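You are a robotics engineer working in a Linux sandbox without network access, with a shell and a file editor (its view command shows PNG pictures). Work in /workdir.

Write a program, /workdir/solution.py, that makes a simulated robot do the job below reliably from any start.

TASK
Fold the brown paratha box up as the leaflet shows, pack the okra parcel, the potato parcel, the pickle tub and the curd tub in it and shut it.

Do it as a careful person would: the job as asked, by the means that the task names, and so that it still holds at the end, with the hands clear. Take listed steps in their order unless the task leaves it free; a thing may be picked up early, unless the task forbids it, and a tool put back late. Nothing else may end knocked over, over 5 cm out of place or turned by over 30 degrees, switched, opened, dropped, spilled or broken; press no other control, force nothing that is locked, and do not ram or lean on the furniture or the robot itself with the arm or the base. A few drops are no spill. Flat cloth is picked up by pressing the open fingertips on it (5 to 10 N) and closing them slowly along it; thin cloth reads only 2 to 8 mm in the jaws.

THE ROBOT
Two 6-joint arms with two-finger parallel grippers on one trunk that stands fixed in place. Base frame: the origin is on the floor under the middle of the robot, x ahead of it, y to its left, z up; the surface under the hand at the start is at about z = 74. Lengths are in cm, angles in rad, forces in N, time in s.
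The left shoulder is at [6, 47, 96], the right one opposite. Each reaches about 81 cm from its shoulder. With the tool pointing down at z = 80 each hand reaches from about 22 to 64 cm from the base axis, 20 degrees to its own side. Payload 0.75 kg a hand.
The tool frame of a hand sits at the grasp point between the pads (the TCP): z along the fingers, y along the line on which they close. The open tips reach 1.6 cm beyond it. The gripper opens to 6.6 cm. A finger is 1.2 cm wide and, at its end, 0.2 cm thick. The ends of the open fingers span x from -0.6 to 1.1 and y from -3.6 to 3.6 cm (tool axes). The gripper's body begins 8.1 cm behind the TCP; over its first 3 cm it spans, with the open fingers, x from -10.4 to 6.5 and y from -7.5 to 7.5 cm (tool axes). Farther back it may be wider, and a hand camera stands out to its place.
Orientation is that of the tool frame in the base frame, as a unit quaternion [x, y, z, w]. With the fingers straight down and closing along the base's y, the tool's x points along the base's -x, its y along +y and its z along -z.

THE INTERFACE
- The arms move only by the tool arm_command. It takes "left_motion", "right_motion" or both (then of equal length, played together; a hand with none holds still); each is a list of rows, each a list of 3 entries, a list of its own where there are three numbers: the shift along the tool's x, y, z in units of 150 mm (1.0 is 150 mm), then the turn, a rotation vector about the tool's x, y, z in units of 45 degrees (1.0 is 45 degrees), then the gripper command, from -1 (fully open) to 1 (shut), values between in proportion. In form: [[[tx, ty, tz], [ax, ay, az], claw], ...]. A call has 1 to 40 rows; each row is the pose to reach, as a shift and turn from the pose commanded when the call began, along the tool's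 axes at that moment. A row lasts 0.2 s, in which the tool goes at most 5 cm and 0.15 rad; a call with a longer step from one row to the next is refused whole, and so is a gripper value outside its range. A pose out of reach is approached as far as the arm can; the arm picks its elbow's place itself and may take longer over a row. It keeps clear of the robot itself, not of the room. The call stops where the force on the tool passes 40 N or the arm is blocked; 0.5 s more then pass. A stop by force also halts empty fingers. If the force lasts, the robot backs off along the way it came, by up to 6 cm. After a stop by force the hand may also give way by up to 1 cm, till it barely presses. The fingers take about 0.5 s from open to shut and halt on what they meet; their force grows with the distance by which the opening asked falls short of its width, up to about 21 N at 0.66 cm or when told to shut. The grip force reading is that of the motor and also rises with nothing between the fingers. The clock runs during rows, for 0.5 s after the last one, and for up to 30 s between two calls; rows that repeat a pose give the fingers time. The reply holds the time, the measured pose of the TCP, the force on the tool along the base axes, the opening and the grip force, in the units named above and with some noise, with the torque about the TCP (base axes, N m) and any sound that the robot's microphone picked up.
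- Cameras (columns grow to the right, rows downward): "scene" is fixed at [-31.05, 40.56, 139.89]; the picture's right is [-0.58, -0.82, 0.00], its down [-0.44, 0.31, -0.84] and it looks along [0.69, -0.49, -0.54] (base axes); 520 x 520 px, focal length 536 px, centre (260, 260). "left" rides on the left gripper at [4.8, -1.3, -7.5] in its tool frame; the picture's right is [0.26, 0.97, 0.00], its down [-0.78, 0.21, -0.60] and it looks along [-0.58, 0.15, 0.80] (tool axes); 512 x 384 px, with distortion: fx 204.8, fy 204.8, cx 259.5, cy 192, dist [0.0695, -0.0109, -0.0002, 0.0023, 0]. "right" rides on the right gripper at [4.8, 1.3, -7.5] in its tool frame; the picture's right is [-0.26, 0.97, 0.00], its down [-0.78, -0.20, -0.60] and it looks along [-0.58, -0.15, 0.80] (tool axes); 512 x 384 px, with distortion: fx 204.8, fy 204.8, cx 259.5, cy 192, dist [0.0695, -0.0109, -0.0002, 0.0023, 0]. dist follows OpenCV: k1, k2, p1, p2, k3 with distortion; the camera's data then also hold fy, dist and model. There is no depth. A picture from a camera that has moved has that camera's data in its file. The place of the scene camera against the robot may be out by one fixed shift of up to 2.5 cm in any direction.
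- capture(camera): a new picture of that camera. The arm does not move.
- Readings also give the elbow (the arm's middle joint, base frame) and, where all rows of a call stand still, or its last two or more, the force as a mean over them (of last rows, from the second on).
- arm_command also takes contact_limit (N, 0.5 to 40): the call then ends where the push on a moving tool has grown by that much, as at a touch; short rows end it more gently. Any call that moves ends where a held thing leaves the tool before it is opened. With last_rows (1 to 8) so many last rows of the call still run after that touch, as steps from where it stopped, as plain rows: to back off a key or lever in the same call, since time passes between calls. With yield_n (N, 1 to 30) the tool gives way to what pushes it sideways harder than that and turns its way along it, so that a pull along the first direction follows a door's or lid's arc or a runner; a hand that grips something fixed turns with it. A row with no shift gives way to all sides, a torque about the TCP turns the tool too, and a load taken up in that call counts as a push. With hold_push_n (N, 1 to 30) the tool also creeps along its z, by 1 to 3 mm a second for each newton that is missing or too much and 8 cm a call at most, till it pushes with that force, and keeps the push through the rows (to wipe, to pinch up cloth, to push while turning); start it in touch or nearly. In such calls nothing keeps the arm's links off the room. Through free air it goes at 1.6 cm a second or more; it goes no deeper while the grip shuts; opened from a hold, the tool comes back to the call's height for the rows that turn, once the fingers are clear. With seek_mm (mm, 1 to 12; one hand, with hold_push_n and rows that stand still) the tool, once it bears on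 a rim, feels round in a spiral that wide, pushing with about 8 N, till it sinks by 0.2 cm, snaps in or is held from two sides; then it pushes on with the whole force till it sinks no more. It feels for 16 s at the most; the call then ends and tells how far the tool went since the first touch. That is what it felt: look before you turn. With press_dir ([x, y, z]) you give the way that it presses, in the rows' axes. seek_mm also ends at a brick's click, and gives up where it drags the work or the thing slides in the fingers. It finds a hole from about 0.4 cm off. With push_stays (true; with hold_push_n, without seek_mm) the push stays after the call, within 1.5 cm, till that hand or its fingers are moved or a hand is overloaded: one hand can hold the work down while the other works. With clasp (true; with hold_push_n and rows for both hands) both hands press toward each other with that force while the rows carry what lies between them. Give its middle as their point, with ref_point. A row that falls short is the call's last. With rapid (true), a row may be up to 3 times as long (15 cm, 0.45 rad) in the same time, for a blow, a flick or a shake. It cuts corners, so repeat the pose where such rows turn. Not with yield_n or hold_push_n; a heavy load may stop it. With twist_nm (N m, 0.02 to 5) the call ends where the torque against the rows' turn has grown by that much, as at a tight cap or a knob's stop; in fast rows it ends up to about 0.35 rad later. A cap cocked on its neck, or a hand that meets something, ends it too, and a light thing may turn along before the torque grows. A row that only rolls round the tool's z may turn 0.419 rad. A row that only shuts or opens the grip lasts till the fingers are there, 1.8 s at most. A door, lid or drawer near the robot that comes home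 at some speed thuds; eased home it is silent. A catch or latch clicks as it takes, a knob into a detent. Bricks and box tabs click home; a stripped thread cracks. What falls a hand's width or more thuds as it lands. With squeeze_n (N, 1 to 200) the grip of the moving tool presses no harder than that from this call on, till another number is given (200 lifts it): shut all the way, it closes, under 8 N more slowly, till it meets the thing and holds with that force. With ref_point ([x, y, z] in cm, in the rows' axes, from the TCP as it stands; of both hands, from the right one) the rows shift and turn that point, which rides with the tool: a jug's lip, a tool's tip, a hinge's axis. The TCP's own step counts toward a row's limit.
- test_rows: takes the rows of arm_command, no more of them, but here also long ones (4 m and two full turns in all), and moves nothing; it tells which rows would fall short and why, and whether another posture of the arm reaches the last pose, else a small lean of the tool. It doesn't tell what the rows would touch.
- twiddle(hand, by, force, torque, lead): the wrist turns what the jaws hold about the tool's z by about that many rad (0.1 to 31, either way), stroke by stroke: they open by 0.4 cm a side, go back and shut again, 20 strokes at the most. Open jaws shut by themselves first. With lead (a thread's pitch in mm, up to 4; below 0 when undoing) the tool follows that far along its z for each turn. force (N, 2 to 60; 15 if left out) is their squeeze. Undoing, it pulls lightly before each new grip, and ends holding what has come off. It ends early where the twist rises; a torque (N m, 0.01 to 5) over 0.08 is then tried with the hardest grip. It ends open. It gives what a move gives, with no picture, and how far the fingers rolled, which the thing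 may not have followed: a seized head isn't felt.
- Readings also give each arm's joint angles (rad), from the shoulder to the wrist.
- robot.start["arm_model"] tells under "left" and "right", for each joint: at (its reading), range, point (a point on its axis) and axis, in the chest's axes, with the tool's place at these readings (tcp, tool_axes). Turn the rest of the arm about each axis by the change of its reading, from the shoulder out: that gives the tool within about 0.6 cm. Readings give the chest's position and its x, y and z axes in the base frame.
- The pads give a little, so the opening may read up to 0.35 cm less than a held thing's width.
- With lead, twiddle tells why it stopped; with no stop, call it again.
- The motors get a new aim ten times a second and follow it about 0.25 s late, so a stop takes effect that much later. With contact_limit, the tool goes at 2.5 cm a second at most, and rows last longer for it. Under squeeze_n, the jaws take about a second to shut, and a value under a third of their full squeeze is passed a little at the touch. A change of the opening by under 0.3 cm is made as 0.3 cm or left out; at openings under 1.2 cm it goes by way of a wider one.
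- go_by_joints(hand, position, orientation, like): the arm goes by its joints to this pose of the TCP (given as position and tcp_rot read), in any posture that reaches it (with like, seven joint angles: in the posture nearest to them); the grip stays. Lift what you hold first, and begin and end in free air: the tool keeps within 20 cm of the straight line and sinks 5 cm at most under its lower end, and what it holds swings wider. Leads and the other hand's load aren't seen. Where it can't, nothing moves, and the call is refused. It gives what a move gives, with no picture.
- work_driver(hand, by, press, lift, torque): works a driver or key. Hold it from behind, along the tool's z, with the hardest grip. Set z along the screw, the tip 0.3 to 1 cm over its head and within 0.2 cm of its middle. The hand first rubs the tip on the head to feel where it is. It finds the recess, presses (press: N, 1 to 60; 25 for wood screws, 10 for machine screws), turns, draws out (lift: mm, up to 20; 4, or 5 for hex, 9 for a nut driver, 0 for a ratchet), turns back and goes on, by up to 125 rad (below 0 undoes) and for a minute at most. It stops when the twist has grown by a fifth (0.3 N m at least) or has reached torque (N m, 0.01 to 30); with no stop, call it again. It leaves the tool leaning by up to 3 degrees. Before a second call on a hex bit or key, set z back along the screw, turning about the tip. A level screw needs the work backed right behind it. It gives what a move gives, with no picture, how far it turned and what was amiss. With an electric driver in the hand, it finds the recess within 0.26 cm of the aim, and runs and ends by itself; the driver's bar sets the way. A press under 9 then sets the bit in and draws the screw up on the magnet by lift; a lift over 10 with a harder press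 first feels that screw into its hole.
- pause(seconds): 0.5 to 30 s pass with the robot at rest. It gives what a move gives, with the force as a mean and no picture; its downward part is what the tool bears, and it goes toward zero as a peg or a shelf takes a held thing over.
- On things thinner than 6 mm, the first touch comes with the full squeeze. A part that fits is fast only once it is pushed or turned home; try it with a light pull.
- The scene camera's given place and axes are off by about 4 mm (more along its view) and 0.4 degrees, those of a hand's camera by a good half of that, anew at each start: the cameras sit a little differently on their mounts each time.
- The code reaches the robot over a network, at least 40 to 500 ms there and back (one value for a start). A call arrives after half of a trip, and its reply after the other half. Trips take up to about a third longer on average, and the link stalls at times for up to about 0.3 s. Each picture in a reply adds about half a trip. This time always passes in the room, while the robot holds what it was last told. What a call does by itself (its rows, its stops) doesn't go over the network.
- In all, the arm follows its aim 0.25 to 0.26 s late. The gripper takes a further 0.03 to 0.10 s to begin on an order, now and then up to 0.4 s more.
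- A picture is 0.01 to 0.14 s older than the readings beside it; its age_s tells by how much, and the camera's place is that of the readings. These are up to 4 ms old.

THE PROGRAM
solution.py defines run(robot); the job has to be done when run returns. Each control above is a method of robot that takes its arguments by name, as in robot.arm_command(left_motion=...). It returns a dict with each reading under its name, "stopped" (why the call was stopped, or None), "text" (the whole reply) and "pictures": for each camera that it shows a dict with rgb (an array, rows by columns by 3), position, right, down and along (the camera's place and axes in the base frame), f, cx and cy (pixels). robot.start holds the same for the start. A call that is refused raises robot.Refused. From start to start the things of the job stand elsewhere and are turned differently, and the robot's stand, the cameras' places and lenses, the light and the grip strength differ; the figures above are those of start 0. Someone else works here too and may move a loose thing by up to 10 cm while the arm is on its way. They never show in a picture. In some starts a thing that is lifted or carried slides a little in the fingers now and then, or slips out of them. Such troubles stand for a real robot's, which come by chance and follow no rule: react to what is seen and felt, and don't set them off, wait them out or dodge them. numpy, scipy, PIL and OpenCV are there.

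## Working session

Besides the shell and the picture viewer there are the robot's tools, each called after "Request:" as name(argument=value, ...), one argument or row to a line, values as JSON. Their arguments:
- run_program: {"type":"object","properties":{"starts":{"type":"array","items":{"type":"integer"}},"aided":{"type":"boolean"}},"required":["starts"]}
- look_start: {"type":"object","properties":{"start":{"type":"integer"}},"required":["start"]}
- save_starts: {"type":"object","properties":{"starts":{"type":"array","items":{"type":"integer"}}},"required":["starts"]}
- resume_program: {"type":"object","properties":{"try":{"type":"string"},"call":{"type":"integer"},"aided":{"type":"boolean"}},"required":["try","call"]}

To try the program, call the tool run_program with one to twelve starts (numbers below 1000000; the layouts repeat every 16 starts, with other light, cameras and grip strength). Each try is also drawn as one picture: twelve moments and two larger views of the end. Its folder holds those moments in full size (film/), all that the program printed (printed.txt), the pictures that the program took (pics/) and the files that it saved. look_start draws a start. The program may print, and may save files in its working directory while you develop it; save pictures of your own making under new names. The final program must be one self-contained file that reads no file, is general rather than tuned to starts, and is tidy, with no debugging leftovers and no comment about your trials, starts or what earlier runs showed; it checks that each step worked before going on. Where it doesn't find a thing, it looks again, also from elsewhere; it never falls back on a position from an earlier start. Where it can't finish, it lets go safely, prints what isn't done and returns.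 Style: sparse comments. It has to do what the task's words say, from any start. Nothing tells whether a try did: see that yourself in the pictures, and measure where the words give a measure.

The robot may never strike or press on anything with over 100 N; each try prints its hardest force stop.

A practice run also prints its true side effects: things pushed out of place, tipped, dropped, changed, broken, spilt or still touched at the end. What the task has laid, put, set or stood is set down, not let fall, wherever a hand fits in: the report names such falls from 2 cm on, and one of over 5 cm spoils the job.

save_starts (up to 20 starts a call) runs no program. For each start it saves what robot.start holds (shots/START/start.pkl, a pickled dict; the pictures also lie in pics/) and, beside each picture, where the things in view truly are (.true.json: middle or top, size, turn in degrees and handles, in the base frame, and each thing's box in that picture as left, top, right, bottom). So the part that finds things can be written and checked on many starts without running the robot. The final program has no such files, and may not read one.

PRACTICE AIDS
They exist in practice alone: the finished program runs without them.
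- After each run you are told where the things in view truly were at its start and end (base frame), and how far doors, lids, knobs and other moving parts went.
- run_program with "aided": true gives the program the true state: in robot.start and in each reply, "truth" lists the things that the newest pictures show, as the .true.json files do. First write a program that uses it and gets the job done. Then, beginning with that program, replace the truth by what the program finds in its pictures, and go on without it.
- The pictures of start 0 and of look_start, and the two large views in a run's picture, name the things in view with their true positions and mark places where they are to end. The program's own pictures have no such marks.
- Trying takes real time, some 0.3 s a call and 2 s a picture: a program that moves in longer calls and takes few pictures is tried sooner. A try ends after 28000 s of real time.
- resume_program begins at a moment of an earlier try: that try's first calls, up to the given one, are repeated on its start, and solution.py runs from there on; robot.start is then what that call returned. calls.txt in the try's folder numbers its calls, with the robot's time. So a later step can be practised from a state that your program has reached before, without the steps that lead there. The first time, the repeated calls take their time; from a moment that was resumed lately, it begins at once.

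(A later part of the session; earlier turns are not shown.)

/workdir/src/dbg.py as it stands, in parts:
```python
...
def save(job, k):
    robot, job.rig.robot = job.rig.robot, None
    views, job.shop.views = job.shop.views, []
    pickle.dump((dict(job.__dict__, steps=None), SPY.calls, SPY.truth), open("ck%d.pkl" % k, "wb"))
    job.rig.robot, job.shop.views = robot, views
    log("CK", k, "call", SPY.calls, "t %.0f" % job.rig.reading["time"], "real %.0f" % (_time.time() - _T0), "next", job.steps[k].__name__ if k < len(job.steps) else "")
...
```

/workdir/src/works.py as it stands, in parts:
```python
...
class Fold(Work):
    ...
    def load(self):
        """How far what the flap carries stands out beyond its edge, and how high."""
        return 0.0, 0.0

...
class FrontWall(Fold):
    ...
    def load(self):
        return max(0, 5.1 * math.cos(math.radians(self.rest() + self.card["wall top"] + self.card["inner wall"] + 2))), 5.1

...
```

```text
truly, at the start (base frame, cm): brown paratha box middle [38.6, -13.0, 74.1], turned 173.0 degrees; okra parcel middle [44.7, 30.8, 75.6], turned -138.0 degrees; brown paratha box inside top [38.6, -13.1, 74.2], turned 173.0 degrees; potato parcel middle [39.7, 26.2, 75.6], turned -136.0 degrees; pickle tub middle [53.2, 21.9, 75.8], turned -137.0 degrees; curd tub middle [47.9, 17.0, 75.8], turned -137.0 degrees; order tray middle [45.5, 25.0, 74.6], turned -137.0 degrees; brown paratha box right side middle [26.5, -11.6, 74.1], turned to 0.0 degrees (shut 90.0, open 0.0); brown paratha box right front ear middle [28.0, 1.0, 74.1], turned to -0.0 degrees (shut 90.0, open 0.0); brown paratha box inner wall middle [40.8, 5.1, 74.1], turned to -0.0 degrees (shut 90.0, open 0.0); brown paratha box front wall middle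 [40.1, -0.5, 74.1], turned to -0.0 degrees (shut 90.0, open 0.0); brown paratha box wall top middle [40.4, 2.3, 74.1], turned to -0.0 degrees (shut 90.0, open 0.0); brown paratha box right back ear middle [25.0, -24.0, 74.1], turned to 0.0 degrees (shut 90.0, open 0.0); brown paratha box back wall middle [37.1, -25.5, 74.1], turned to -0.0 degrees (shut 90.0, open 0.0); brown paratha box left side middle [50.7, -14.5, 74.1], turned to 0.0 degrees (shut 90.0, open 0.0); brown paratha box left front ear middle [52.2, -1.9, 74.1], turned to -0.0 degrees (shut 90.0, open 0.0)
truly, at the end (base frame, cm): brown paratha box inside top [33.8, -19.3, 74.2], turned -163.0 degrees; brown paratha box back wall middle [36.7, -28.8, 76.7], turned to 87.8 degrees (shut 90.0, open 0.0); order tray middle [45.5, 25.0, 74.6], turned -137.0 degrees; brown paratha box right lid wing middle [25.3, -22.0, 77.0], turned to 97.9 degrees (shut 90.0, open 0.0); brown paratha box lid middle [33.9, -19.7, 79.1], turned to 93.4 degrees (shut 90.0, open 0.0); brown paratha box right side middle [24.6, -22.0, 76.7], turned to 89.4 degrees (shut 90.0, open 0.0)
truly, parts that move: brown paratha box right side turns from 90 (shut) to 0 (open) degrees: 0 at the start, 0 to 163.9 on the way, 89.4 at the end; brown paratha box right front ear turns from 90 (shut) to 0 (open) degrees: -0 at the start, -74.6 to 135.7 on the way, 89.6 at the end; brown paratha box inner wall turns from 90 (shut) to 0 (open) degrees: -0 at the start, -0.4 to 153 on the way, 93.7 at the end; brown paratha box front wall turns from 90 (shut) to 0 (open) degrees: -0 at the start, -2.7 to 90.6 on the way, 89.5 at the end; brown paratha box wall top turns from 90 (shut) to 0 (open) degrees: -0 at the start, -0.6 to 88.1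 on the way, 85.5 at the end; brown paratha box right back ear turns from 90 (shut) to 0 (open) degrees: 0 at the start, -80.1 to 172 on the way, 89.5 at the end; brown paratha box back wall turns from 90 (shut) to 0 (open) degrees: -0 at the start, -2.1 to 90.5 on the way, 87.8 at the end; brown paratha box left side turns from 90 (shut) to 0 (open) degrees: 0 at the start, 0 to 164.2 on the way, 89.5 at the end
The box is folded, packed and shut.

start 400009: the program ran to its end; ended at 1423 s after 956 calls; force stops 0; side effects: none; picture: runs/082_start400009/film.png
truly, at the start (base frame, cm): brown paratha box middle [27.0, -28.3, 74.1], turned 167.0 degrees; okra parcel middle [51.3, 7.6, 75.6], turned 110.0 degrees; brown paratha box inside top [27.0, -28.4, 74.2], turned 167.0 degrees; potato parcel middle [48.8, 13.9, 75.6], turned 112.0 degrees; pickle tub middle [39.9, 2.9, 75.8], turned 111.0 degrees; curd tub middle [37.3, 9.6, 75.8], turned 111.0 degrees; brown paratha box left front ear middle [41.8, -18.8, 74.1], turned to -0.0 degrees (shut 90.0, open 0.0); brown paratha box front wall middle [29.9, -16.1, 74.1], turned to -0.0 degrees (shut 90.0, open 0.0); brown paratha box wall top middle [30.6, -13.3, 74.1], turned to -0.0 degrees (shut 90.0, open 0.0); brown paratha box inner wall middle [31.2, -10.6, 74.1], turned to -0.0 degrees (shut 90.0, open 0.0); brown paratha box left side middle [38.9, -31.1, 74.1], turned to 0.0 degrees (shut 90.0, open 0.0); order tray middle [45.6, 9.0, 74.6], turned 111.0 degrees; leaflet middle [64.8, -31.6, 87.3], turned -88.0 degrees; brown paratha box left back ear middle [35.9, -43.3, 74.1], turned to 0.0 degrees (shut 90.0, open 0.0); brown paratha box back wall middle [24.1, -40.5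, 74.1], turned to -0.0 degrees (shut 90.0, open 0.0); brown paratha box left lid wing middle [32.2, -55.4, 74.1], turned to 0.0 degrees (shut 90.0, open 0.0)
truly, at the end (base frame, cm): brown paratha box inside top [33.3, -21.1, 74.2], turned -160.0 degrees; brown paratha box right back ear middle [30.1, -32.5, 76.7], turned to 89.5 degrees (shut 90.0, open 0.0); brown paratha box back wall middle [36.6, -30.5, 76.7], turned to 87.7 degrees (shut 90.0, open 0.0); brown paratha box right lid wing middle [24.8, -24.2, 77.1], turned to 97.7 degrees (shut 90.0, open 0.0); brown paratha box right side middle [24.2, -24.3, 76.7], turned to 89.3 degrees (shut 90.0, open 0.0); brown paratha box lid middle [33.4, -21.5, 79.2], turned to 92.7 degrees (shut 90.0, open 0.0); order tray middle [45.6, 9.0, 74.6], turned 111.0 degrees; leaflet middle [64.8, -31.6, 87.3], turned -88.0 degrees; brown paratha box left side middle [42.3, -17.8, 76.7], turned to 89.7 degrees (shut 90.0, open 0.0)
truly, parts that move: brown paratha box left front ear turns from 90 (shut) to 0 (open) degrees: -0 at the start, -68.1 to 130.3 on the way, 89.6 at the end; brown paratha box front wall turns from 90 (shut) to 0 (open) degrees: -0 at the start, -0.2 to 90.5 on the way, 89.5 at the end; brown paratha box wall top turns from 90 (shut) to 0 (open) degrees: -0 at the start, -0.1 to 91.6 on the way, 90.2 at the end; brown paratha box inner wall turns from 90 (shut) to 0 (open) degrees: -0 at the start, -0 to 140.1 on the way, 89 at the end; brown paratha box left side turns from 90 (shut) to 0 (open) degrees: 0 at the start, 0 to 160.4 on the way, 89.7 at the end; brown paratha box left back ear turns from 90 (shut) to 0 (open) degrees: 0 at the start, -68 to 172 on the way, 89.5 at the end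; brown paratha box back wall turns from 90 (shut) to 0 (open) degrees: -0 at the start, -1.6 to 90.5 on the way, 87.7 at the end; brown paratha box left lid wing turns from 90 (shut) to 0 (open) degrees: 0 at the start, 0 to 172 on the way, 98.2 at the end
The box is folded, packed and shut.

start 901230: the program ran to its end; ended at 1586 s after 898 calls; force stops 1, the hardest at 40 N; side effects: none; picture: runs/082_start901230/film.png
truly, at the start (base frame, cm): brown paratha box middle [33.2, -23.1, 74.1], turned -172.0 degrees; okra parcel middle [40.9, 16.9, 75.6], turned -87.0 degrees; brown paratha box inside top [33.2, -23.3, 74.2], turned -172.0 degrees; potato parcel middle [41.4, 10.2, 75.6], turned -85.0 degrees; pickle tub middle [53.2, 18.0, 75.8], turned -86.0 degrees; curd tub middle [53.7, 10.8, 75.8], turned -86.0 degrees; dal tiffin tier middle [43.3, 75.5, 76.4], turned -90.0 degrees; okra tiffin tier middle [42.3, 62.5, 76.4], turned -90.0 degrees; brown paratha box front wall middle [31.4, -10.7, 74.1], turned to -0.0 degrees (shut 90.0, open 0.0); brown paratha box wall top middle [31.0, -7.9, 74.1], turned to -0.0 degrees (shut 90.0, open 0.0); brown paratha box inner wall middle [30.6, -5.1, 74.1], turned to -0.0 degrees (shut 90.0, open 0.0); tiffin frame middle [60.8, 73.5, 80.0], turned -90.0 degrees; brown paratha box left front ear middle [43.4, -8.9, 74.1], turned to -0.0 degrees (shut 90.0, open 0.0); tiffin lid middle [54.6, 60.5, 75.3], turned -90.0 degrees; brown paratha box left side middle [45.3, -21.4, 74.1], turned to 0.0 degrees (shut 90.0, open 0.0); brown paratha box right side middle [21.1, -24.9, 74.1], turned to 0.0 degrees (shut 90.0, open 0.0)
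truly, at the end (base frame, cm): brown paratha box inside top [33.4, -22.1, 74.2], turned -160.0 degrees; brown paratha box right back ear middle [30.3, -33.5, 76.7], turned to 89.6 degrees (shut 90.0, open 0.0); brown paratha box back wall middle [36.9, -31.4, 76.7], turned to 87.8 degrees (shut 90.0, open 0.0); brown paratha box right lid wing middle [25.0, -25.3, 77.1], turned to 97.3 degrees (shut 90.0, open 0.0); brown paratha box right side middle [24.3, -25.3, 76.7], turned to 89.3 degrees (shut 90.0, open 0.0); brown paratha box lid middle [33.6, -22.5, 79.2], turned to 93.0 degrees (shut 90.0, open 0.0); okra tiffin tier middle [42.3, 62.5, 76.4], turned -90.0 degrees; order tray middle [45.9, 13.9, 74.6], turned -86.0 degrees; brown paratha box left side middle [42.4, -18.7, 76.7], turned to 90.0 degrees (shut 90.0, open 0.0); tiffin lid middle [54.6, 60.5, 75.3], turned -90.0 degrees
truly, parts that move: brown paratha box front wall turns from 90 (shut) to 0 (open) degrees: -0 at the start, -0.2 to 90.5 on the way, 89.5 at the end; brown paratha box wall top turns from 90 (shut) to 0 (open) degrees: -0 at the start, -0.1 to 86.3 on the way, 85.5 at the end; brown paratha box inner wall turns from 90 (shut) to 0 (open) degrees: -0 at the start, -0.1 to 151.3 on the way, 93.7 at the end; brown paratha box left front ear turns from 90 (shut) to 0 (open) degrees: -0 at the start, -77.5 to 136.1 on the way, 89.6 at the end; brown paratha box left side turns from 90 (shut) to 0 (open) degrees: 0 at the start, 0 to 165.2 on the way, 90 at the end; brown paratha box right side turns from 90 (shut) to 0 (open) degrees: 0 at the start, 0 to 163.1 on the way, 89.3 at the end; brown paratha box back wall turns from 90 (shut) to 0 (open) degrees: -0 at the start, -1.3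 to 90.5 on the way, 87.8 at the end; brown paratha box left back ear turns from 90 (shut) to 0 (open) degrees: 0 at the start, -82 to 172 on the way, 89.5 at the end
The box is folded, packed and shut.
```

```bash
cd /workdir/runs/082_start115; head -c 600 calls.txt; echo; tail -n 130 calls.txt | cut -c1-150 | awk 'NR%1==0' | tail -n 125 | cut -c1-110 | head -20; ls pics | sort -n | grep png | tail -24 | tr '\n' ' '; cat pics/$(ls pics | sort -n | grep json | tail -1) | head -c 900
```

```text
1 0.1 s capture
2 0.2 s capture
3 3.1 s arm_command
4 3.9 s go_by_joints
5 5.3 s arm_command
6 6.1 s go_by_joints
7 6.2 s capture
8 10.1 s arm_command
9 10.2 s capture
10 15.0 s arm_command
11 15.1 s capture
12 17.7 s arm_command
13 17.8 s capture
14 22.1 s arm_command
15 22.2 s capture
16 27.7 s arm_command
17 27.8 s capture
18 35.4 s arm_command
19 35.5 s capture
20 41.8 s arm_command
21 41.8 s capture
22 45.9 s arm_command
23 46.0 s capture
24 48.5 s arm_command
25 51.6 s arm_command
26 51.7 s capture
27 53.8 s arm_command
28 53.9 s capture
29 55.9 s arm_command
30 56.0 s capture
31 58.2 s 
437 666.2 s arm_command
438 667.4 s arm_command
439 669.5 s arm_command
440 670.9 s arm_command
441 672.8 s arm_command
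442 674.6 s arm_command
443 676.0 s arm_command
444 679.9 s arm_command
445 679.9 s capture
446 682.2 s arm_command
447 682.3 s capture
448 686.7 s arm_command
449 686.8 s capture
450 688.3 s arm_command
451 689.1 s arm_command
452 689.9 s arm_command
453 690.7 s arm_command
454 691.9 s arm_command
455 693.3 s arm_command
456 694.2 s arm_command
450_right.png 463_right.png 465_right.png 478_right.png 480_right.png 494_right.png 496_right.png 498_right.png 509_right.png 525_right.png 527_right.png 545_right.png 547_right.png 549_right.png 560_right.png 562_right.png 577_right.png 579_right.png 581_right.png 591_right.png 593_right.png 604_right.png 606_right.png 614_right.png {"position": [33.24, -28.04, 99.47], "right": [0.9002, -0.4295, -0.0725], "down": [-0.3696, -0.8411, 0.3949], "along": [-0.2306, -0.3288, -0.9158], "f": 204.8, "cx": 259.5, "cy": 192.0, "fy": 204.8, "dist": [0.0695, -0.0109, -0.0002, 0.0023, 0], "model": "radial", "age_s": 0.123}
```

View /workdir/runs/082_start115/film.png

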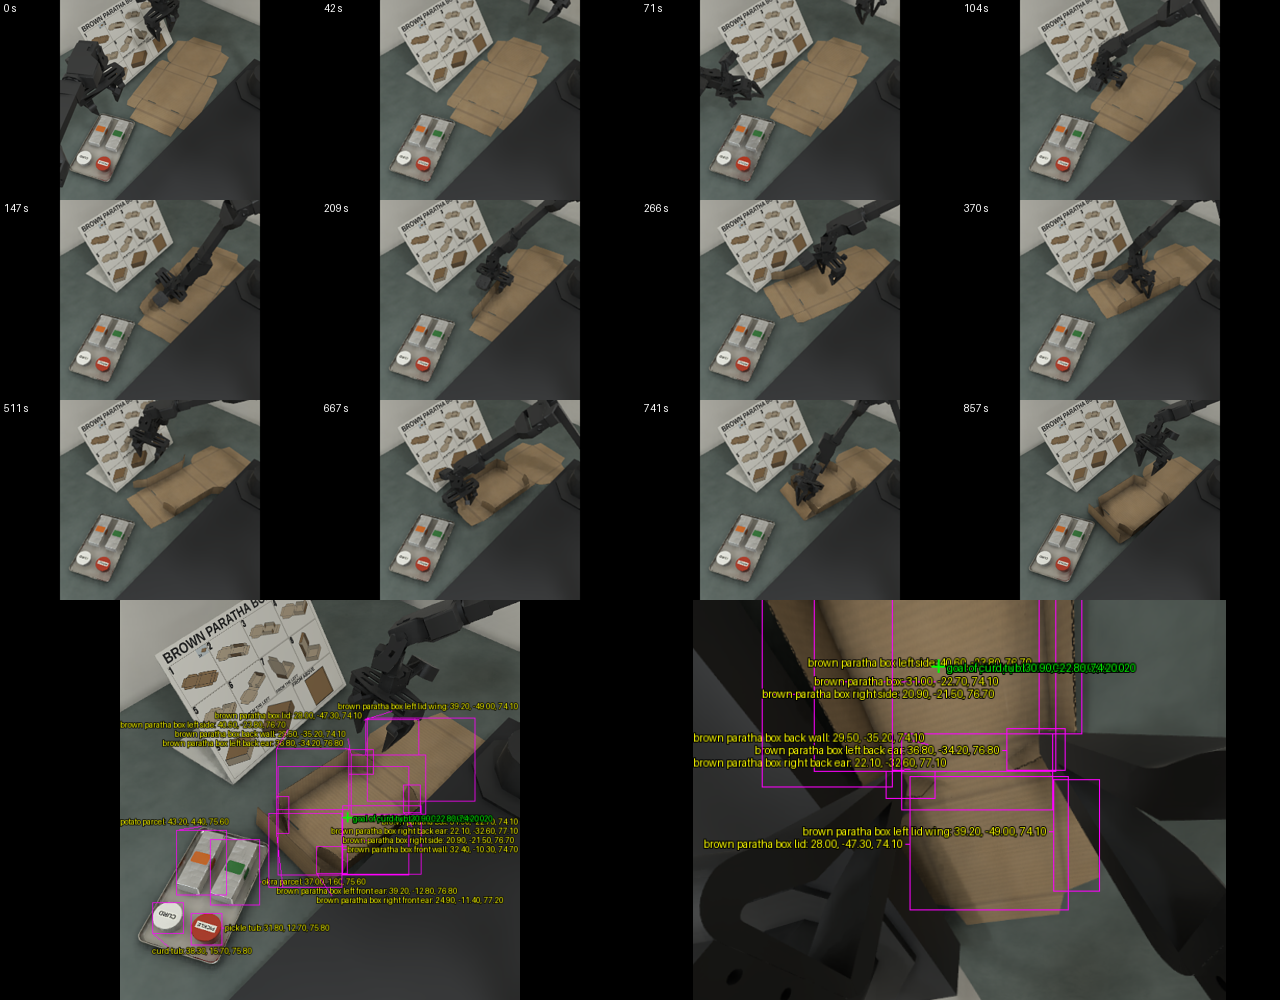

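```bash
cd /workdir/runs/082_start115; python3 - <<'EOF'
from PIL import Image, ImageDraw
import json
names=[545,549,560,562,577,581,591,593,604,606,614]
sheet=Image.new("RGB",(512*4,384*3))
for i,n in enumerate(names):
    im=Image.open(f"pics/{n}_right.png").convert("RGB"); j=json.load(open(f"pics/{n}_right.json"))
    ImageDraw.Draw(im).text((4,4),f"{n} {j['position']}",fill=(255,255,0)); sheet.paste(im,(512*(i%4),384*(i//4)))
sheet.resize((1536,864)).save("/workdir/v/m.png")
EOF
tail -n 62 calls.txt | awk '{printf "%s:%s%s ", $1,$2,substr($4,1,1)}'; cat /workdir/src/room.py; cat /workdir/src/rooms.py
```

```text
500:757.7a 501:758.9a 502:759.7a 503:760.7a 504:761.7a 505:762.9a 506:765.1a 507:766.6a 508:770.4a 509:770.5c 510:772.4a 511:772.5c 512:774.5a 513:775.3a 514:776.1a 515:777.3a 516:778.3a 517:779.3a 518:780.3a 519:781.7a 520:783.2a 521:784.6a 522:786.0a 523:787.1a 524:790.9a 525:791.0c 526:793.3a 527:793.4c 528:797.8a 529:797.9c 530:799.4a 531:800.2a 532:801.2a 533:802.4a 534:804.6a 535:805.4a 536:806.8a 537:807.8a 538:814.0a 539:814.1c 540:820.9a 541:820.9c 542:822.5a 543:823.3a 544:824.1a 545:824.9a 546:826.1a 547:827.5a 548:829.1a 549:830.1a 550:836.3a 551:836.4c 552:843.0a 553:843.1c 554:844.7a 555:845.5a 556:846.6a 557:848.0a 558:849.6a 559:850.6a 560:856.9a 561:856.9c 

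class Room:
    """A map of the table: its near edge, and how far each place is from what stands on it."""

    CELLS = np.mgrid[0:101, -100:61, TABLE:TABLE + 1].transpose(1, 2, 3, 0)[:, :, 0]
    HAND = np.array([(x, y, z) for x, y in ((-10.4, 0), (6.5, 0), (2.5, 7.5), (2.5, -7.5), (-2.5, 7.5), (-2.5, -7.5)) for z in (-8.1, -12)]
                    + [(0.4, 3.5, 1.6), (0.4, -3.5, 1.6), (0.4, 5, -3), (0.4, -5, -3)])

    def __init__(self, views, card):
        seen, bare, brown = (sum(view.sample(getattr(view, kind), view.project(self.CELLS)) > 0.5 for view in views)
                             for kind in ("clear", "bare", "evidence"))
        table = bare > 0.3 * seen
        under = card.hidden((self.CELLS - UP).reshape(-1, 3), card.at(0, 0, 1e4), card.state).reshape(seen.shape)
        free = table | ((cv2.dilate(np.uint8(under), np.ones((5, 5))) > 0) & (bare + brown > 0.5 * seen))
        self.edge = np.median(cv2.medianBlur(np.uint8(free), 3)[:, 30:130].argmax(0))
        free[:int(self.edge) + 3] = True
        free = cv2.morphologyEx(cv2.medianBlur(np.uint8(free), 3), cv2.MORPH_CLOSE, np.ones((3, 3)))
        free = cv2.morphologyEx(free, cv2.MORPH_OPEN, np.ones((5, 5))) > 0
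        self.distance = np.where(free, distance_transform_edt(free) - 0.5, 0.5 - distance_transform_edt(~free))

    def clearance(self, points):
        """Above the tray's rim, takes things to rise from their outline no more steeply than the leaflet's stand."""
        level = map_coordinates(self.distance, [points[..., 0], points[..., 1] + 100], order=1, mode="nearest")
        height = points[..., 2] - TABLE
        return (level + 0.73 * np.clip(3 * (height - 1.3), 0, height)).min(-1)

    def hand_slack(self, arm, p, R):
        points = p[..., None, :] + self.HAND @ R.swapaxes(-1, -2)
        backed = np.where(points[..., 2] < TABLE + 0.6, points[..., 0] - self.edge - 1, np.inf).min(-1)
        inboard = 77 - np.abs(p[..., 1] - arm.hand * R[..., 1, 2])
        return np.minimum.reduce([arm.slack(p, R, True), self.clearance(points) - 0.5, backed, inboard])

    def box_slack(self, points):
        off_trunk = np.where(points[..., 2] > TABLE + 0.7, points[..., 0] - TRUNK - 1.2, np.inf).min(-1)
        return np.minimum.reduce([self.clearance(points) - 0.5, off_trunk, points[..., 0].mean(-1) - self.edge - 3.5])
from lib import *
import lib, re
sys.modules["sol"]=lib
class Dummy: pass
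class U(pickle.Unpickler):
    def find_class(s,m,n):
        if m=="sol": return getattr(lib,n,Dummy)
        return super().find_class(m,n)
def ck(f): return U(open(f,"rb")).load()
if __name__=="__main__":
    done=set()
    for f in sorted(glob.glob("/workdir/runs/*/ck1.pkl"),reverse=True):
        i=int(re.search(r"start(\d+)",f)[1])%16
        if i in done: continue
        try: d,calls,T=ck(f)
        except Exception as e: print(f,e); continue
        if "okra parcel" not in T: continue
        done.add(i); r=d["shop"].room
        pickle.dump((r.edge,r.distance,d["eyes"].card.state,{h:a.error for h,a in d["rig"].arms.items()}),open(f"/tmp/room{i}.pkl","wb"))
        pickle.dump(T,open(f"/tmp/truth{i}.pkl","wb")); print(i,f,end="; ")
```

View /workdir/v/m.png

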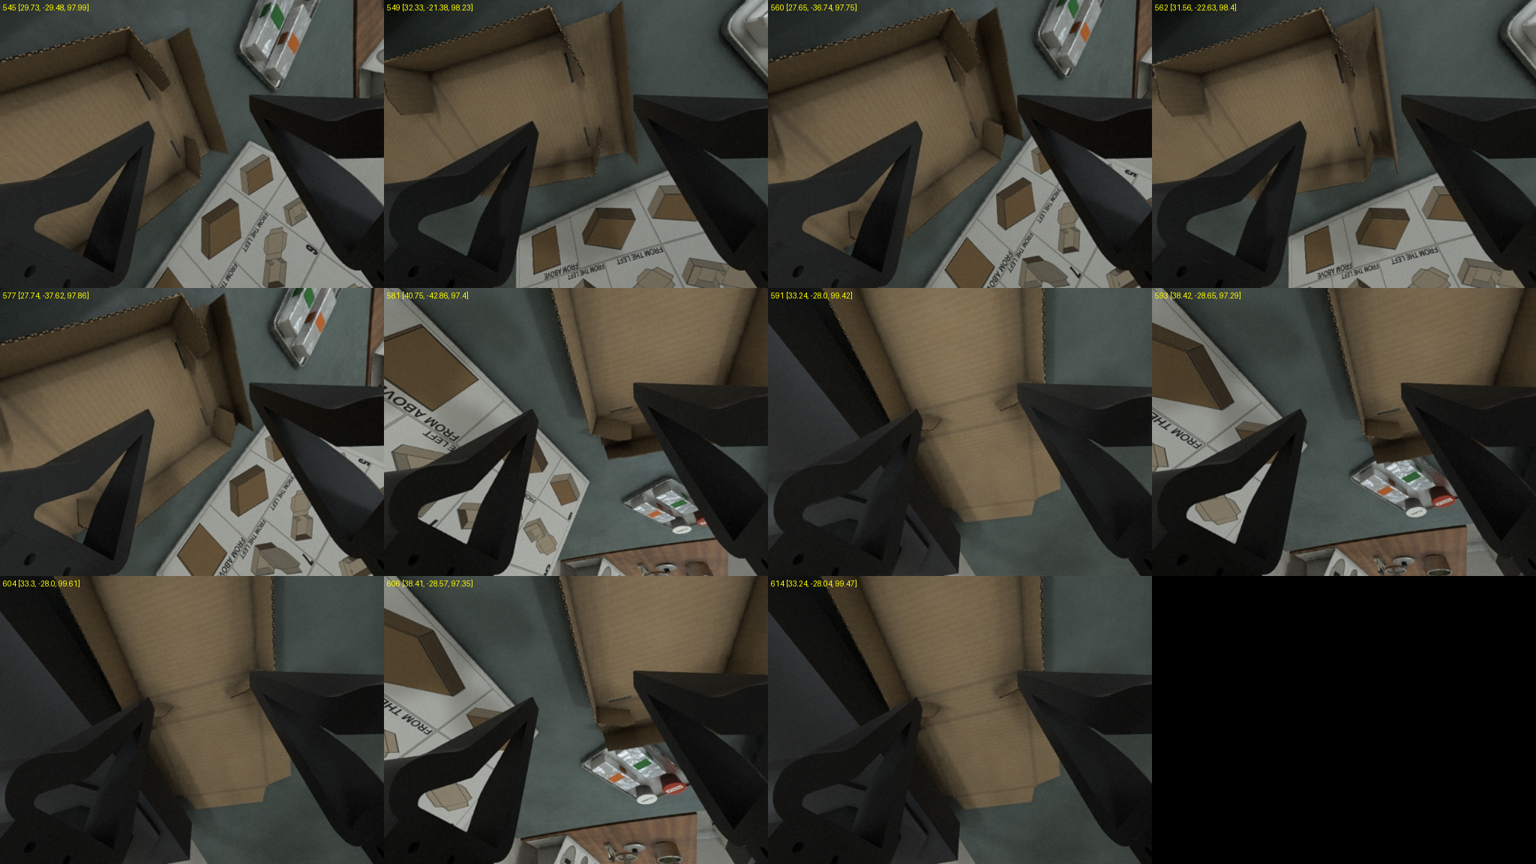

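```bash
cd /workdir/src; cat t11.py; cat lib.py; ls /tmp/room*.pkl | wc -l
```

```text
"""smoke test with a robot that follows its commands"""
from lib import *
import traceback
class Refused(Exception): pass
class Bot:
    Refused=Refused
    def __init__(s,i):
        s.start=start(i); s.r={k:v for k,v in s.start.items() if k not in("pictures","arm_model")}
        s.arms={h:Arm(h,s.start) for h in HANDS}
        s.q={h:np.array(s.r[h+"_joint angles"])[Arm.USED] for h in HANDS}
        s.calls=s.rows=s.pics=0; s.width={h:0 for h in HANDS}; s.click=0; s.worst=9; s.where=""
    def arm_command(s,left_motion=None,right_motion=None,**kw):
        h="left" if left_motion else "right"; m=left_motion or right_motion
        assert 1<=len(m)<=40
        a=s.arms[h]; p0,R0=a.forward(s.q[h]); p,R=p0,R0
        for t,w,c in m:
            p1,R1=p0+R0@np.array(t)*15,R0@rot(np.array(w)*math.pi/4)
            assert np.linalg.norm(p1-p)<=5 and np.linalg.norm(rotvec(R.T@R1))<=0.15 and -1<=c<=1 and np.isfinite(t+w).all()
            p,R=p1,R1; s.q[h],spare=a.inverse(p,R,s.q[h])
            lim=min(14*np.minimum(s.q[h]-a.range[:,0],a.range[:,1]-s.q[h]).min(),spare,a.off_trunk(p,R)+0.5)
            if lim<0: print("      LIMIT",s.calls,h,p,"%.1f"%lim,s.q[h],[f.name for f in traceback.extract_stack()[-7:-2]]) if s.where!=s.calls else 0; s.where=s.calls
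        q=np.zeros(7); q[Arm.USED]=s.q[h]; s.calls+=1; s.rows+=len(m)
        s.r=dict(s.r,stopped=None,text="heard: click, click" if s.click else ""); s.r[h+"_joint angles"]=list(q); s.r[h+"_position"]=list(p)
        s.r[h+"_finger_gap"]=max(min(3.3-3.39*c,6.6),s.width[h]); s.r[h+"_finger_force"]=9; s.r[h+"_ft_force"]=[0,0,20]
        return s.r
    def go_by_joints(s,hand,position,orientation,like):
        s.q[hand]=np.array(like)[Arm.USED]; s.calls+=1
        s.r=dict(s.r,stopped=None,text=""); s.r[hand+"_joint angles"]=list(like); s.r[hand+"_position"]=list(position); return s.r
class V:
    def __init__(s): s.clear=s.bare=np.ones((9,9))
    def project(s,p): return p[...,:2]*0+4
    sample=staticmethod(View.sample)
def view(self,hand): B.pics+=1; return V()
Eyes.view=view
Arm.give=lambda *a:np.zeros(6)
Arm.droop=lambda *a:(np.zeros(6),np.zeros(6))
Card.track=lambda self,view,unsure:0.9
def spot(self,view,near,reach):
    t=TRUE[self.name]
    if np.linalg.norm(t[:2]-near[:2])>reach+1: return 0,vec(*near[:3],0)
    return 0.9,vec(*t[:2],near[2],t[3])
Item.spot=spot
Pack.recheck=lambda *a:None
_b=Pack.bring
def bring(self,hand,item,p,R):
    B.width[hand]=B.r[hand+"_finger_gap"]=item.WIDTH; ok=_b(self,hand,item,p,R); B.width[hand]=0
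    return ok
Pack.bring=bring
_rc=Pack.recheck
def recheck(self,view): TRUE[self.last[0].name]=self.last[4].copy()
Pack.recheck=recheck
_r=Pack.route
def route(self,item):
    t=time.time(); w=self.last=_r(self,item); print("      route",w[0].name,w[1],w[2],w[3]*(1,1,1,57.3),w[4]*(1,1,1,57.3),"%.1fs"%(time.time()-t)); return w
Pack.route=route
_l=Roll.latch
def latch(self,*a):
    B.click=1; r=_l(self,*a); B.click=0; return r
Roll.latch=latch
_h=Held.do
def hdo(self,*o): _h(self,*o)
Held.do=hdo
_p=Shop.plan
def plan(self,work):
    t=time.time(); pl=_p(self,work); b,s,m=self.rate(work,self.card.place[None]); room=self.room_for(work.shapes,self.card.place[None])[0]
    if pl or s[0]<0.3 or room<0: print("   ",work.title[-22:],work.options[b[0]],"slack %.1f room %.1f"%(s[0],room),*(("->",np.round(pl[1]*(1,1,57.3)),pl[2]) if pl else ()),"%.1fs"%(time.time()-t))
    return pl
Shop.plan=plan
for i in map(int,sys.argv[1].split(',')):
    B=Bot(i); J=Job(B); room=Room.__new__(Room); room.edge,room.distance,J.eyes.card.state,err=pickle.load(open(f'/tmp/room{i}.pkl','rb'))
    T=pickle.load(open(f'/tmp/truth{i}.pkl','rb'))
    TRUE={n:vec(*T[n]["centre"][:2],74,math.radians(T[n].get("yaw",0))) for n in [o.name for o in order()]}
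    for h in HANDS: J.rig.arms[h].error=err[h]; J.rig.give_up(h)
    J.shop=Shop(J.rig,J.eyes,room); print(i,J.eyes.card.place*(1,1,57.3))
    out=[]
    for s in J.steps[1:]:
        c=B.calls,B.rows,B.pics
        try: s()
        except Exception: traceback.print_exc(limit=-3); break
        out.append("%s %d/%d/%d"%(s.__name__,B.calls-c[0],B.rows-c[1],B.pics-c[2]))
    print("  ",*out)
"""Offline harness."""
import os, sys, pickle, glob, time, json
D = os.path.dirname(os.path.abspath(__file__))
for _f in os.environ.get("PARTS", "kin.py rig.py see.py eyes.py room.py shop.py works.py items.py pack.py job.py").split():
    if os.path.exists(f"{D}/{_f}"): exec(compile(open(f"{D}/{_f}").read(), _f, "exec"))
np.set_printoptions(precision=2, suppress=True, linewidth=200)
def start(i): return pickle.load(open(f"/workdir/shots/{i % 16}/start.pkl", "rb"))
class Fake:
    def __init__(s, i): s.start = start(i)
def load(f):
    d = pickle.load(open(f, "rb"))
    if d["pic"]["rgb"].ndim < 3: d["pic"]["rgb"] = cv2.imdecode(d["pic"]["rgb"], 1)
    return d
def true_state(card, T):
    b = T["brown paratha box"]; s = np.zeros(len(card.state))
    s[:2] = b["centre"][:2]; s[5] = wrap(math.radians(b["yaw"] + 180))
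    for n in card.NAMES[1:]:
        if n in T: s[card.index(n)] = math.radians(T[n].get("now", 0))
    return s
def replay(run, i, last=20):
    fs = sorted(glob.glob(f"/workdir/runs/{run:03d}_start{i}/p*.pkl"))[:last]
    ds = [load(f) for f in fs]
    rig = Rig(Fake(i)); E = Eyes(rig)
    for h in HANDS: rig.arms[h].error = ds[-1]["error"][h]
    E.card.state = ds[-1]["state"]
    V = [View(d["pic"], rig.arms[d["pic"]["camera"]], E.tints[d["pic"]["camera"]]) for d in ds if d["pic"]["camera"] in HANDS]
    return rig, E, V, ds[-1]["truth"]
def view_of(f, i):
    d = load(f); h = d["pic"]["camera"]; arm = Arm(h, start(i)); arm.error = d["error"][h]
    return View(d["pic"], arm, d["tints"].astype(float)), d
def draw(card, view, state=None, scale=1.5, extra=()):
    im = cv2.resize(view.rgb[:, :, ::-1] * (0.6 + 0.4 * view.clear[..., None]), None, fx=scale, fy=scale, interpolation=cv2.INTER_CUBIC).clip(0, 255).astype(np.uint8)
    for s, col in [(card.state if state is None else state, (0, 255, 0))] + [(e, (0, 0, 255)) for e in extra]:
        for q in card.outline_in(view, s)[1]: cv2.circle(im, tuple(int(v) for v in np.round((q + .5) * scale - .5)), 1, col, -1)
    return im[::-1, ::-1].copy()
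def sheet(ims, cols, out="/workdir/v/m.png"):
    ims = list(ims) + [ims[0] * 0] * (-len(ims) % cols)
    cv2.imwrite(out, np.vstack([np.hstack(ims[i:i + cols]) for i in range(0, len(ims), cols)]))
16
```

```bash
cd /workdir/src; sed -n 60,200p kin.py
```

```text
def wrap(a):
    return (a + math.pi) % (2 * math.pi) - math.pi


def axes(z, y):
    """Tool orientation with the fingers along z, closing as nearly as possible along y."""
    z = unit(z)
    y = unit(np.asarray(y, float) - z * np.dot(y, z))
    return np.column_stack([np.cross(y, z), y, z])


DOWN = axes(-UP, (0, 1, 0))


class Arm:
    """Kinematics of one arm; `error` holds joint offsets, base turn and shift, camera turn and shift."""

    USED = [0, 1, 3, 4, 5, 6]
    STIFFNESS = np.array([7000.0, 24000.0, 20000.0, 12000.0, 16000.0, 3000.0])
    BULK = np.array([(-8.4, 0, -11.5), (3.35, 0, -8.7), (0, 0, -16.1)]
                    + [(x, sign * y, z) for x, y, z in ((0.25, 4.5, -6.2), (0, 4.8, -9.4), (0.2, 1.4, -0.4)) for sign in (1, -1)])

    def __init__(self, hand, start):
        model = start["arm_model"][hand]
        points = np.array(model["point"])
        self.sign = -1.0 if hand == "left" else 1.0
        self.shoulder = points[1] + np.round(start["chest position"], 1)
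        self.upper = np.linalg.norm(points[3] - points[1])
        self.fore = np.linalg.norm(points[5] - points[3])
        self.hand = np.linalg.norm(np.array(model["tcp"]) - points[5])
        elbow = points[3] - points[1]
        heading = self.sign * model["at"][0]
        reach = elbow[0] * math.cos(heading) + elbow[1] * math.sin(heading)
        self.crank = math.atan2(reach, elbow[2]) - model["at"][1]
        self.range = np.array(model["range"])[self.USED]
        self.error = np.zeros(18)

    def forward(self, q):
        q = np.moveaxis(q, -1, 0)
        turn = rot_z(self.sign * q[0])
        elbow = self.shoulder + (turn @ rot_y(q[1] + self.crank))[..., 2] * self.upper
        fore = turn @ rot_y(q[1] + q[2])
        R = fore @ rot_z(self.sign * q[3]) @ rot_y(q[4]) @ rot_z(self.sign * q[5])
        return elbow + fore[..., 2] * self.fore + R[..., 2] * self.hand, R

    def inverse(self, p, R, near=None):
        """Joint angles with the elbow up, and the reach that is left over."""
        d = p - R[..., 2] * self.hand - self.shoulder
        heading, slope = np.arctan2(d[..., 1], d[..., 0]), np.arctan2(np.hypot(d[..., 0], d[..., 1]), d[..., 2])
        spare = self.upper + self.fore - np.linalg.norm(d, axis=-1)
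        far = self.upper + self.fore - np.maximum(spare, 0.15)
        inner = [np.arccos(np.clip((a * a + far * far - b * b) / (2 * a * far), -1, 1))
                 for a, b in ((self.upper, self.fore), (self.fore, self.upper))]
        lift, fore = slope - inner[0] - self.crank, slope + inner[1]
        W = (rot_z(heading) @ rot_y(fore)).swapaxes(-1, -2) @ R
        roll, spin = np.arctan2(W[..., 1, 2], W[..., 0, 2]), np.arctan2(W[..., 2, 1], -W[..., 2, 0])
        bend = np.arccos(np.clip(W[..., 2, 2], -1, 1))
        q = np.stack([self.sign * heading, lift, fore - lift, self.sign * roll, bend, self.sign * spin], -1)
        if near is not None:
            flipped = np.r_[q[:3], q[3] + math.pi, -bend, q[5] + math.pi]
            q = min((near + wrap(o - near) for o in (q, flipped)), key=lambda o: np.abs(o - near).sum())
        return q, spare

    def give(self, q, force, at):
        """How far the soft joints must be driven past q to push with this force at a point of the tool."""
        p, R = self.forward(q)
        moved = [self.forward(q + d) for d in 1e-5 * np.eye(6)]
        return np.array([force @ (p1 - p + (R1 - R) @ at) for p1, R1 in moved]) / 1e-5 / self.STIFFNESS

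    def droop(self, q):
        """How far the joints must be driven past q to bear the weight of the arm, and to overcome their friction."""
        fore = rot_y(q[1] + q[2])
        hand = fore @ rot_z(self.sign * q[3]) @ rot_y(q[4]) * self.hand
        out = vec(self.upper * math.sin(q[1] + self.crank), self.fore * fore[0, 2], hand[0, 2])
        weight = vec(0, -out @ (0.24, 0.5, 0.15), -out @ (0, 0.18, 0.15), 0, 0.27 * hand[2, 0], 0)
        return weight / 1e3, vec(3.2, max(0.72 * abs(weight[1]) - 1.8, 5), 6.2, 2.8, 2.8, 2.3) / 1e3

    def true_pose(self, q, error=None):
        e = self.error if error is None else error
        p, R = self.forward(q + e[:6])
        base = rot(e[6:9])
        return self.shoulder + base @ (p - self.shoulder) + e[9:12], base @ R

    def joints_for(self, p, R, near=None):
        e = self.error
        base = rot(e[6:9])
        q, spare = self.inverse(self.shoulder + (p - e[9:12] - self.shoulder) @ base, base.T @ R,
                                None if near is None else near + e[:6])
        return q - e[:6], spare

    def off_trunk(self, p, R):
        """How far a pose, as the robot reads it, is from where the robot begins to shy away from its own trunk."""
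        return p[..., 0] + (R[..., 0, :] @ self.BULK.T).min(-1) - TRUNK - 3.65

    def slack(self, p, R, pressing=False):
        """By about how many cm a pose is clear of the limits of the arm; takes arrays of poses too."""
        q, spare = self.joints_for(p, R)
        low, high = self.range[:, 0], self.range[:, 1] - (0, 0.025 * pressing, 0, 0, 0, 0)
        limits = 14 * np.minimum(q - low, high - q).min(-1) - 0.2
        wrist = 12 * np.minimum(q[..., 4] - 0.3, 2.0 - np.abs(q[..., 3]))
        return np.minimum.reduce([spare - 0.3, limits, wrist, self.off_trunk(*self.forward(q))])

    def corrected(self, q, p, R, error=None):
        """The true place of a frame on the gripper that reads as (p, R) at joint angles q."""
        p0, R0 = self.forward(q)
        p1, R1 = self.true_pose(q, error)
        return p1 + R1 @ R0.T @ (p - p0), R1 @ R0.T @ R

    def camera(self, q, p, R, error=None):
        e = self.error if error is None else error
        p, R = self.corrected(q, p, R, e)
        return p + R @ e[15:18], R @ rot(e[12:15])
```

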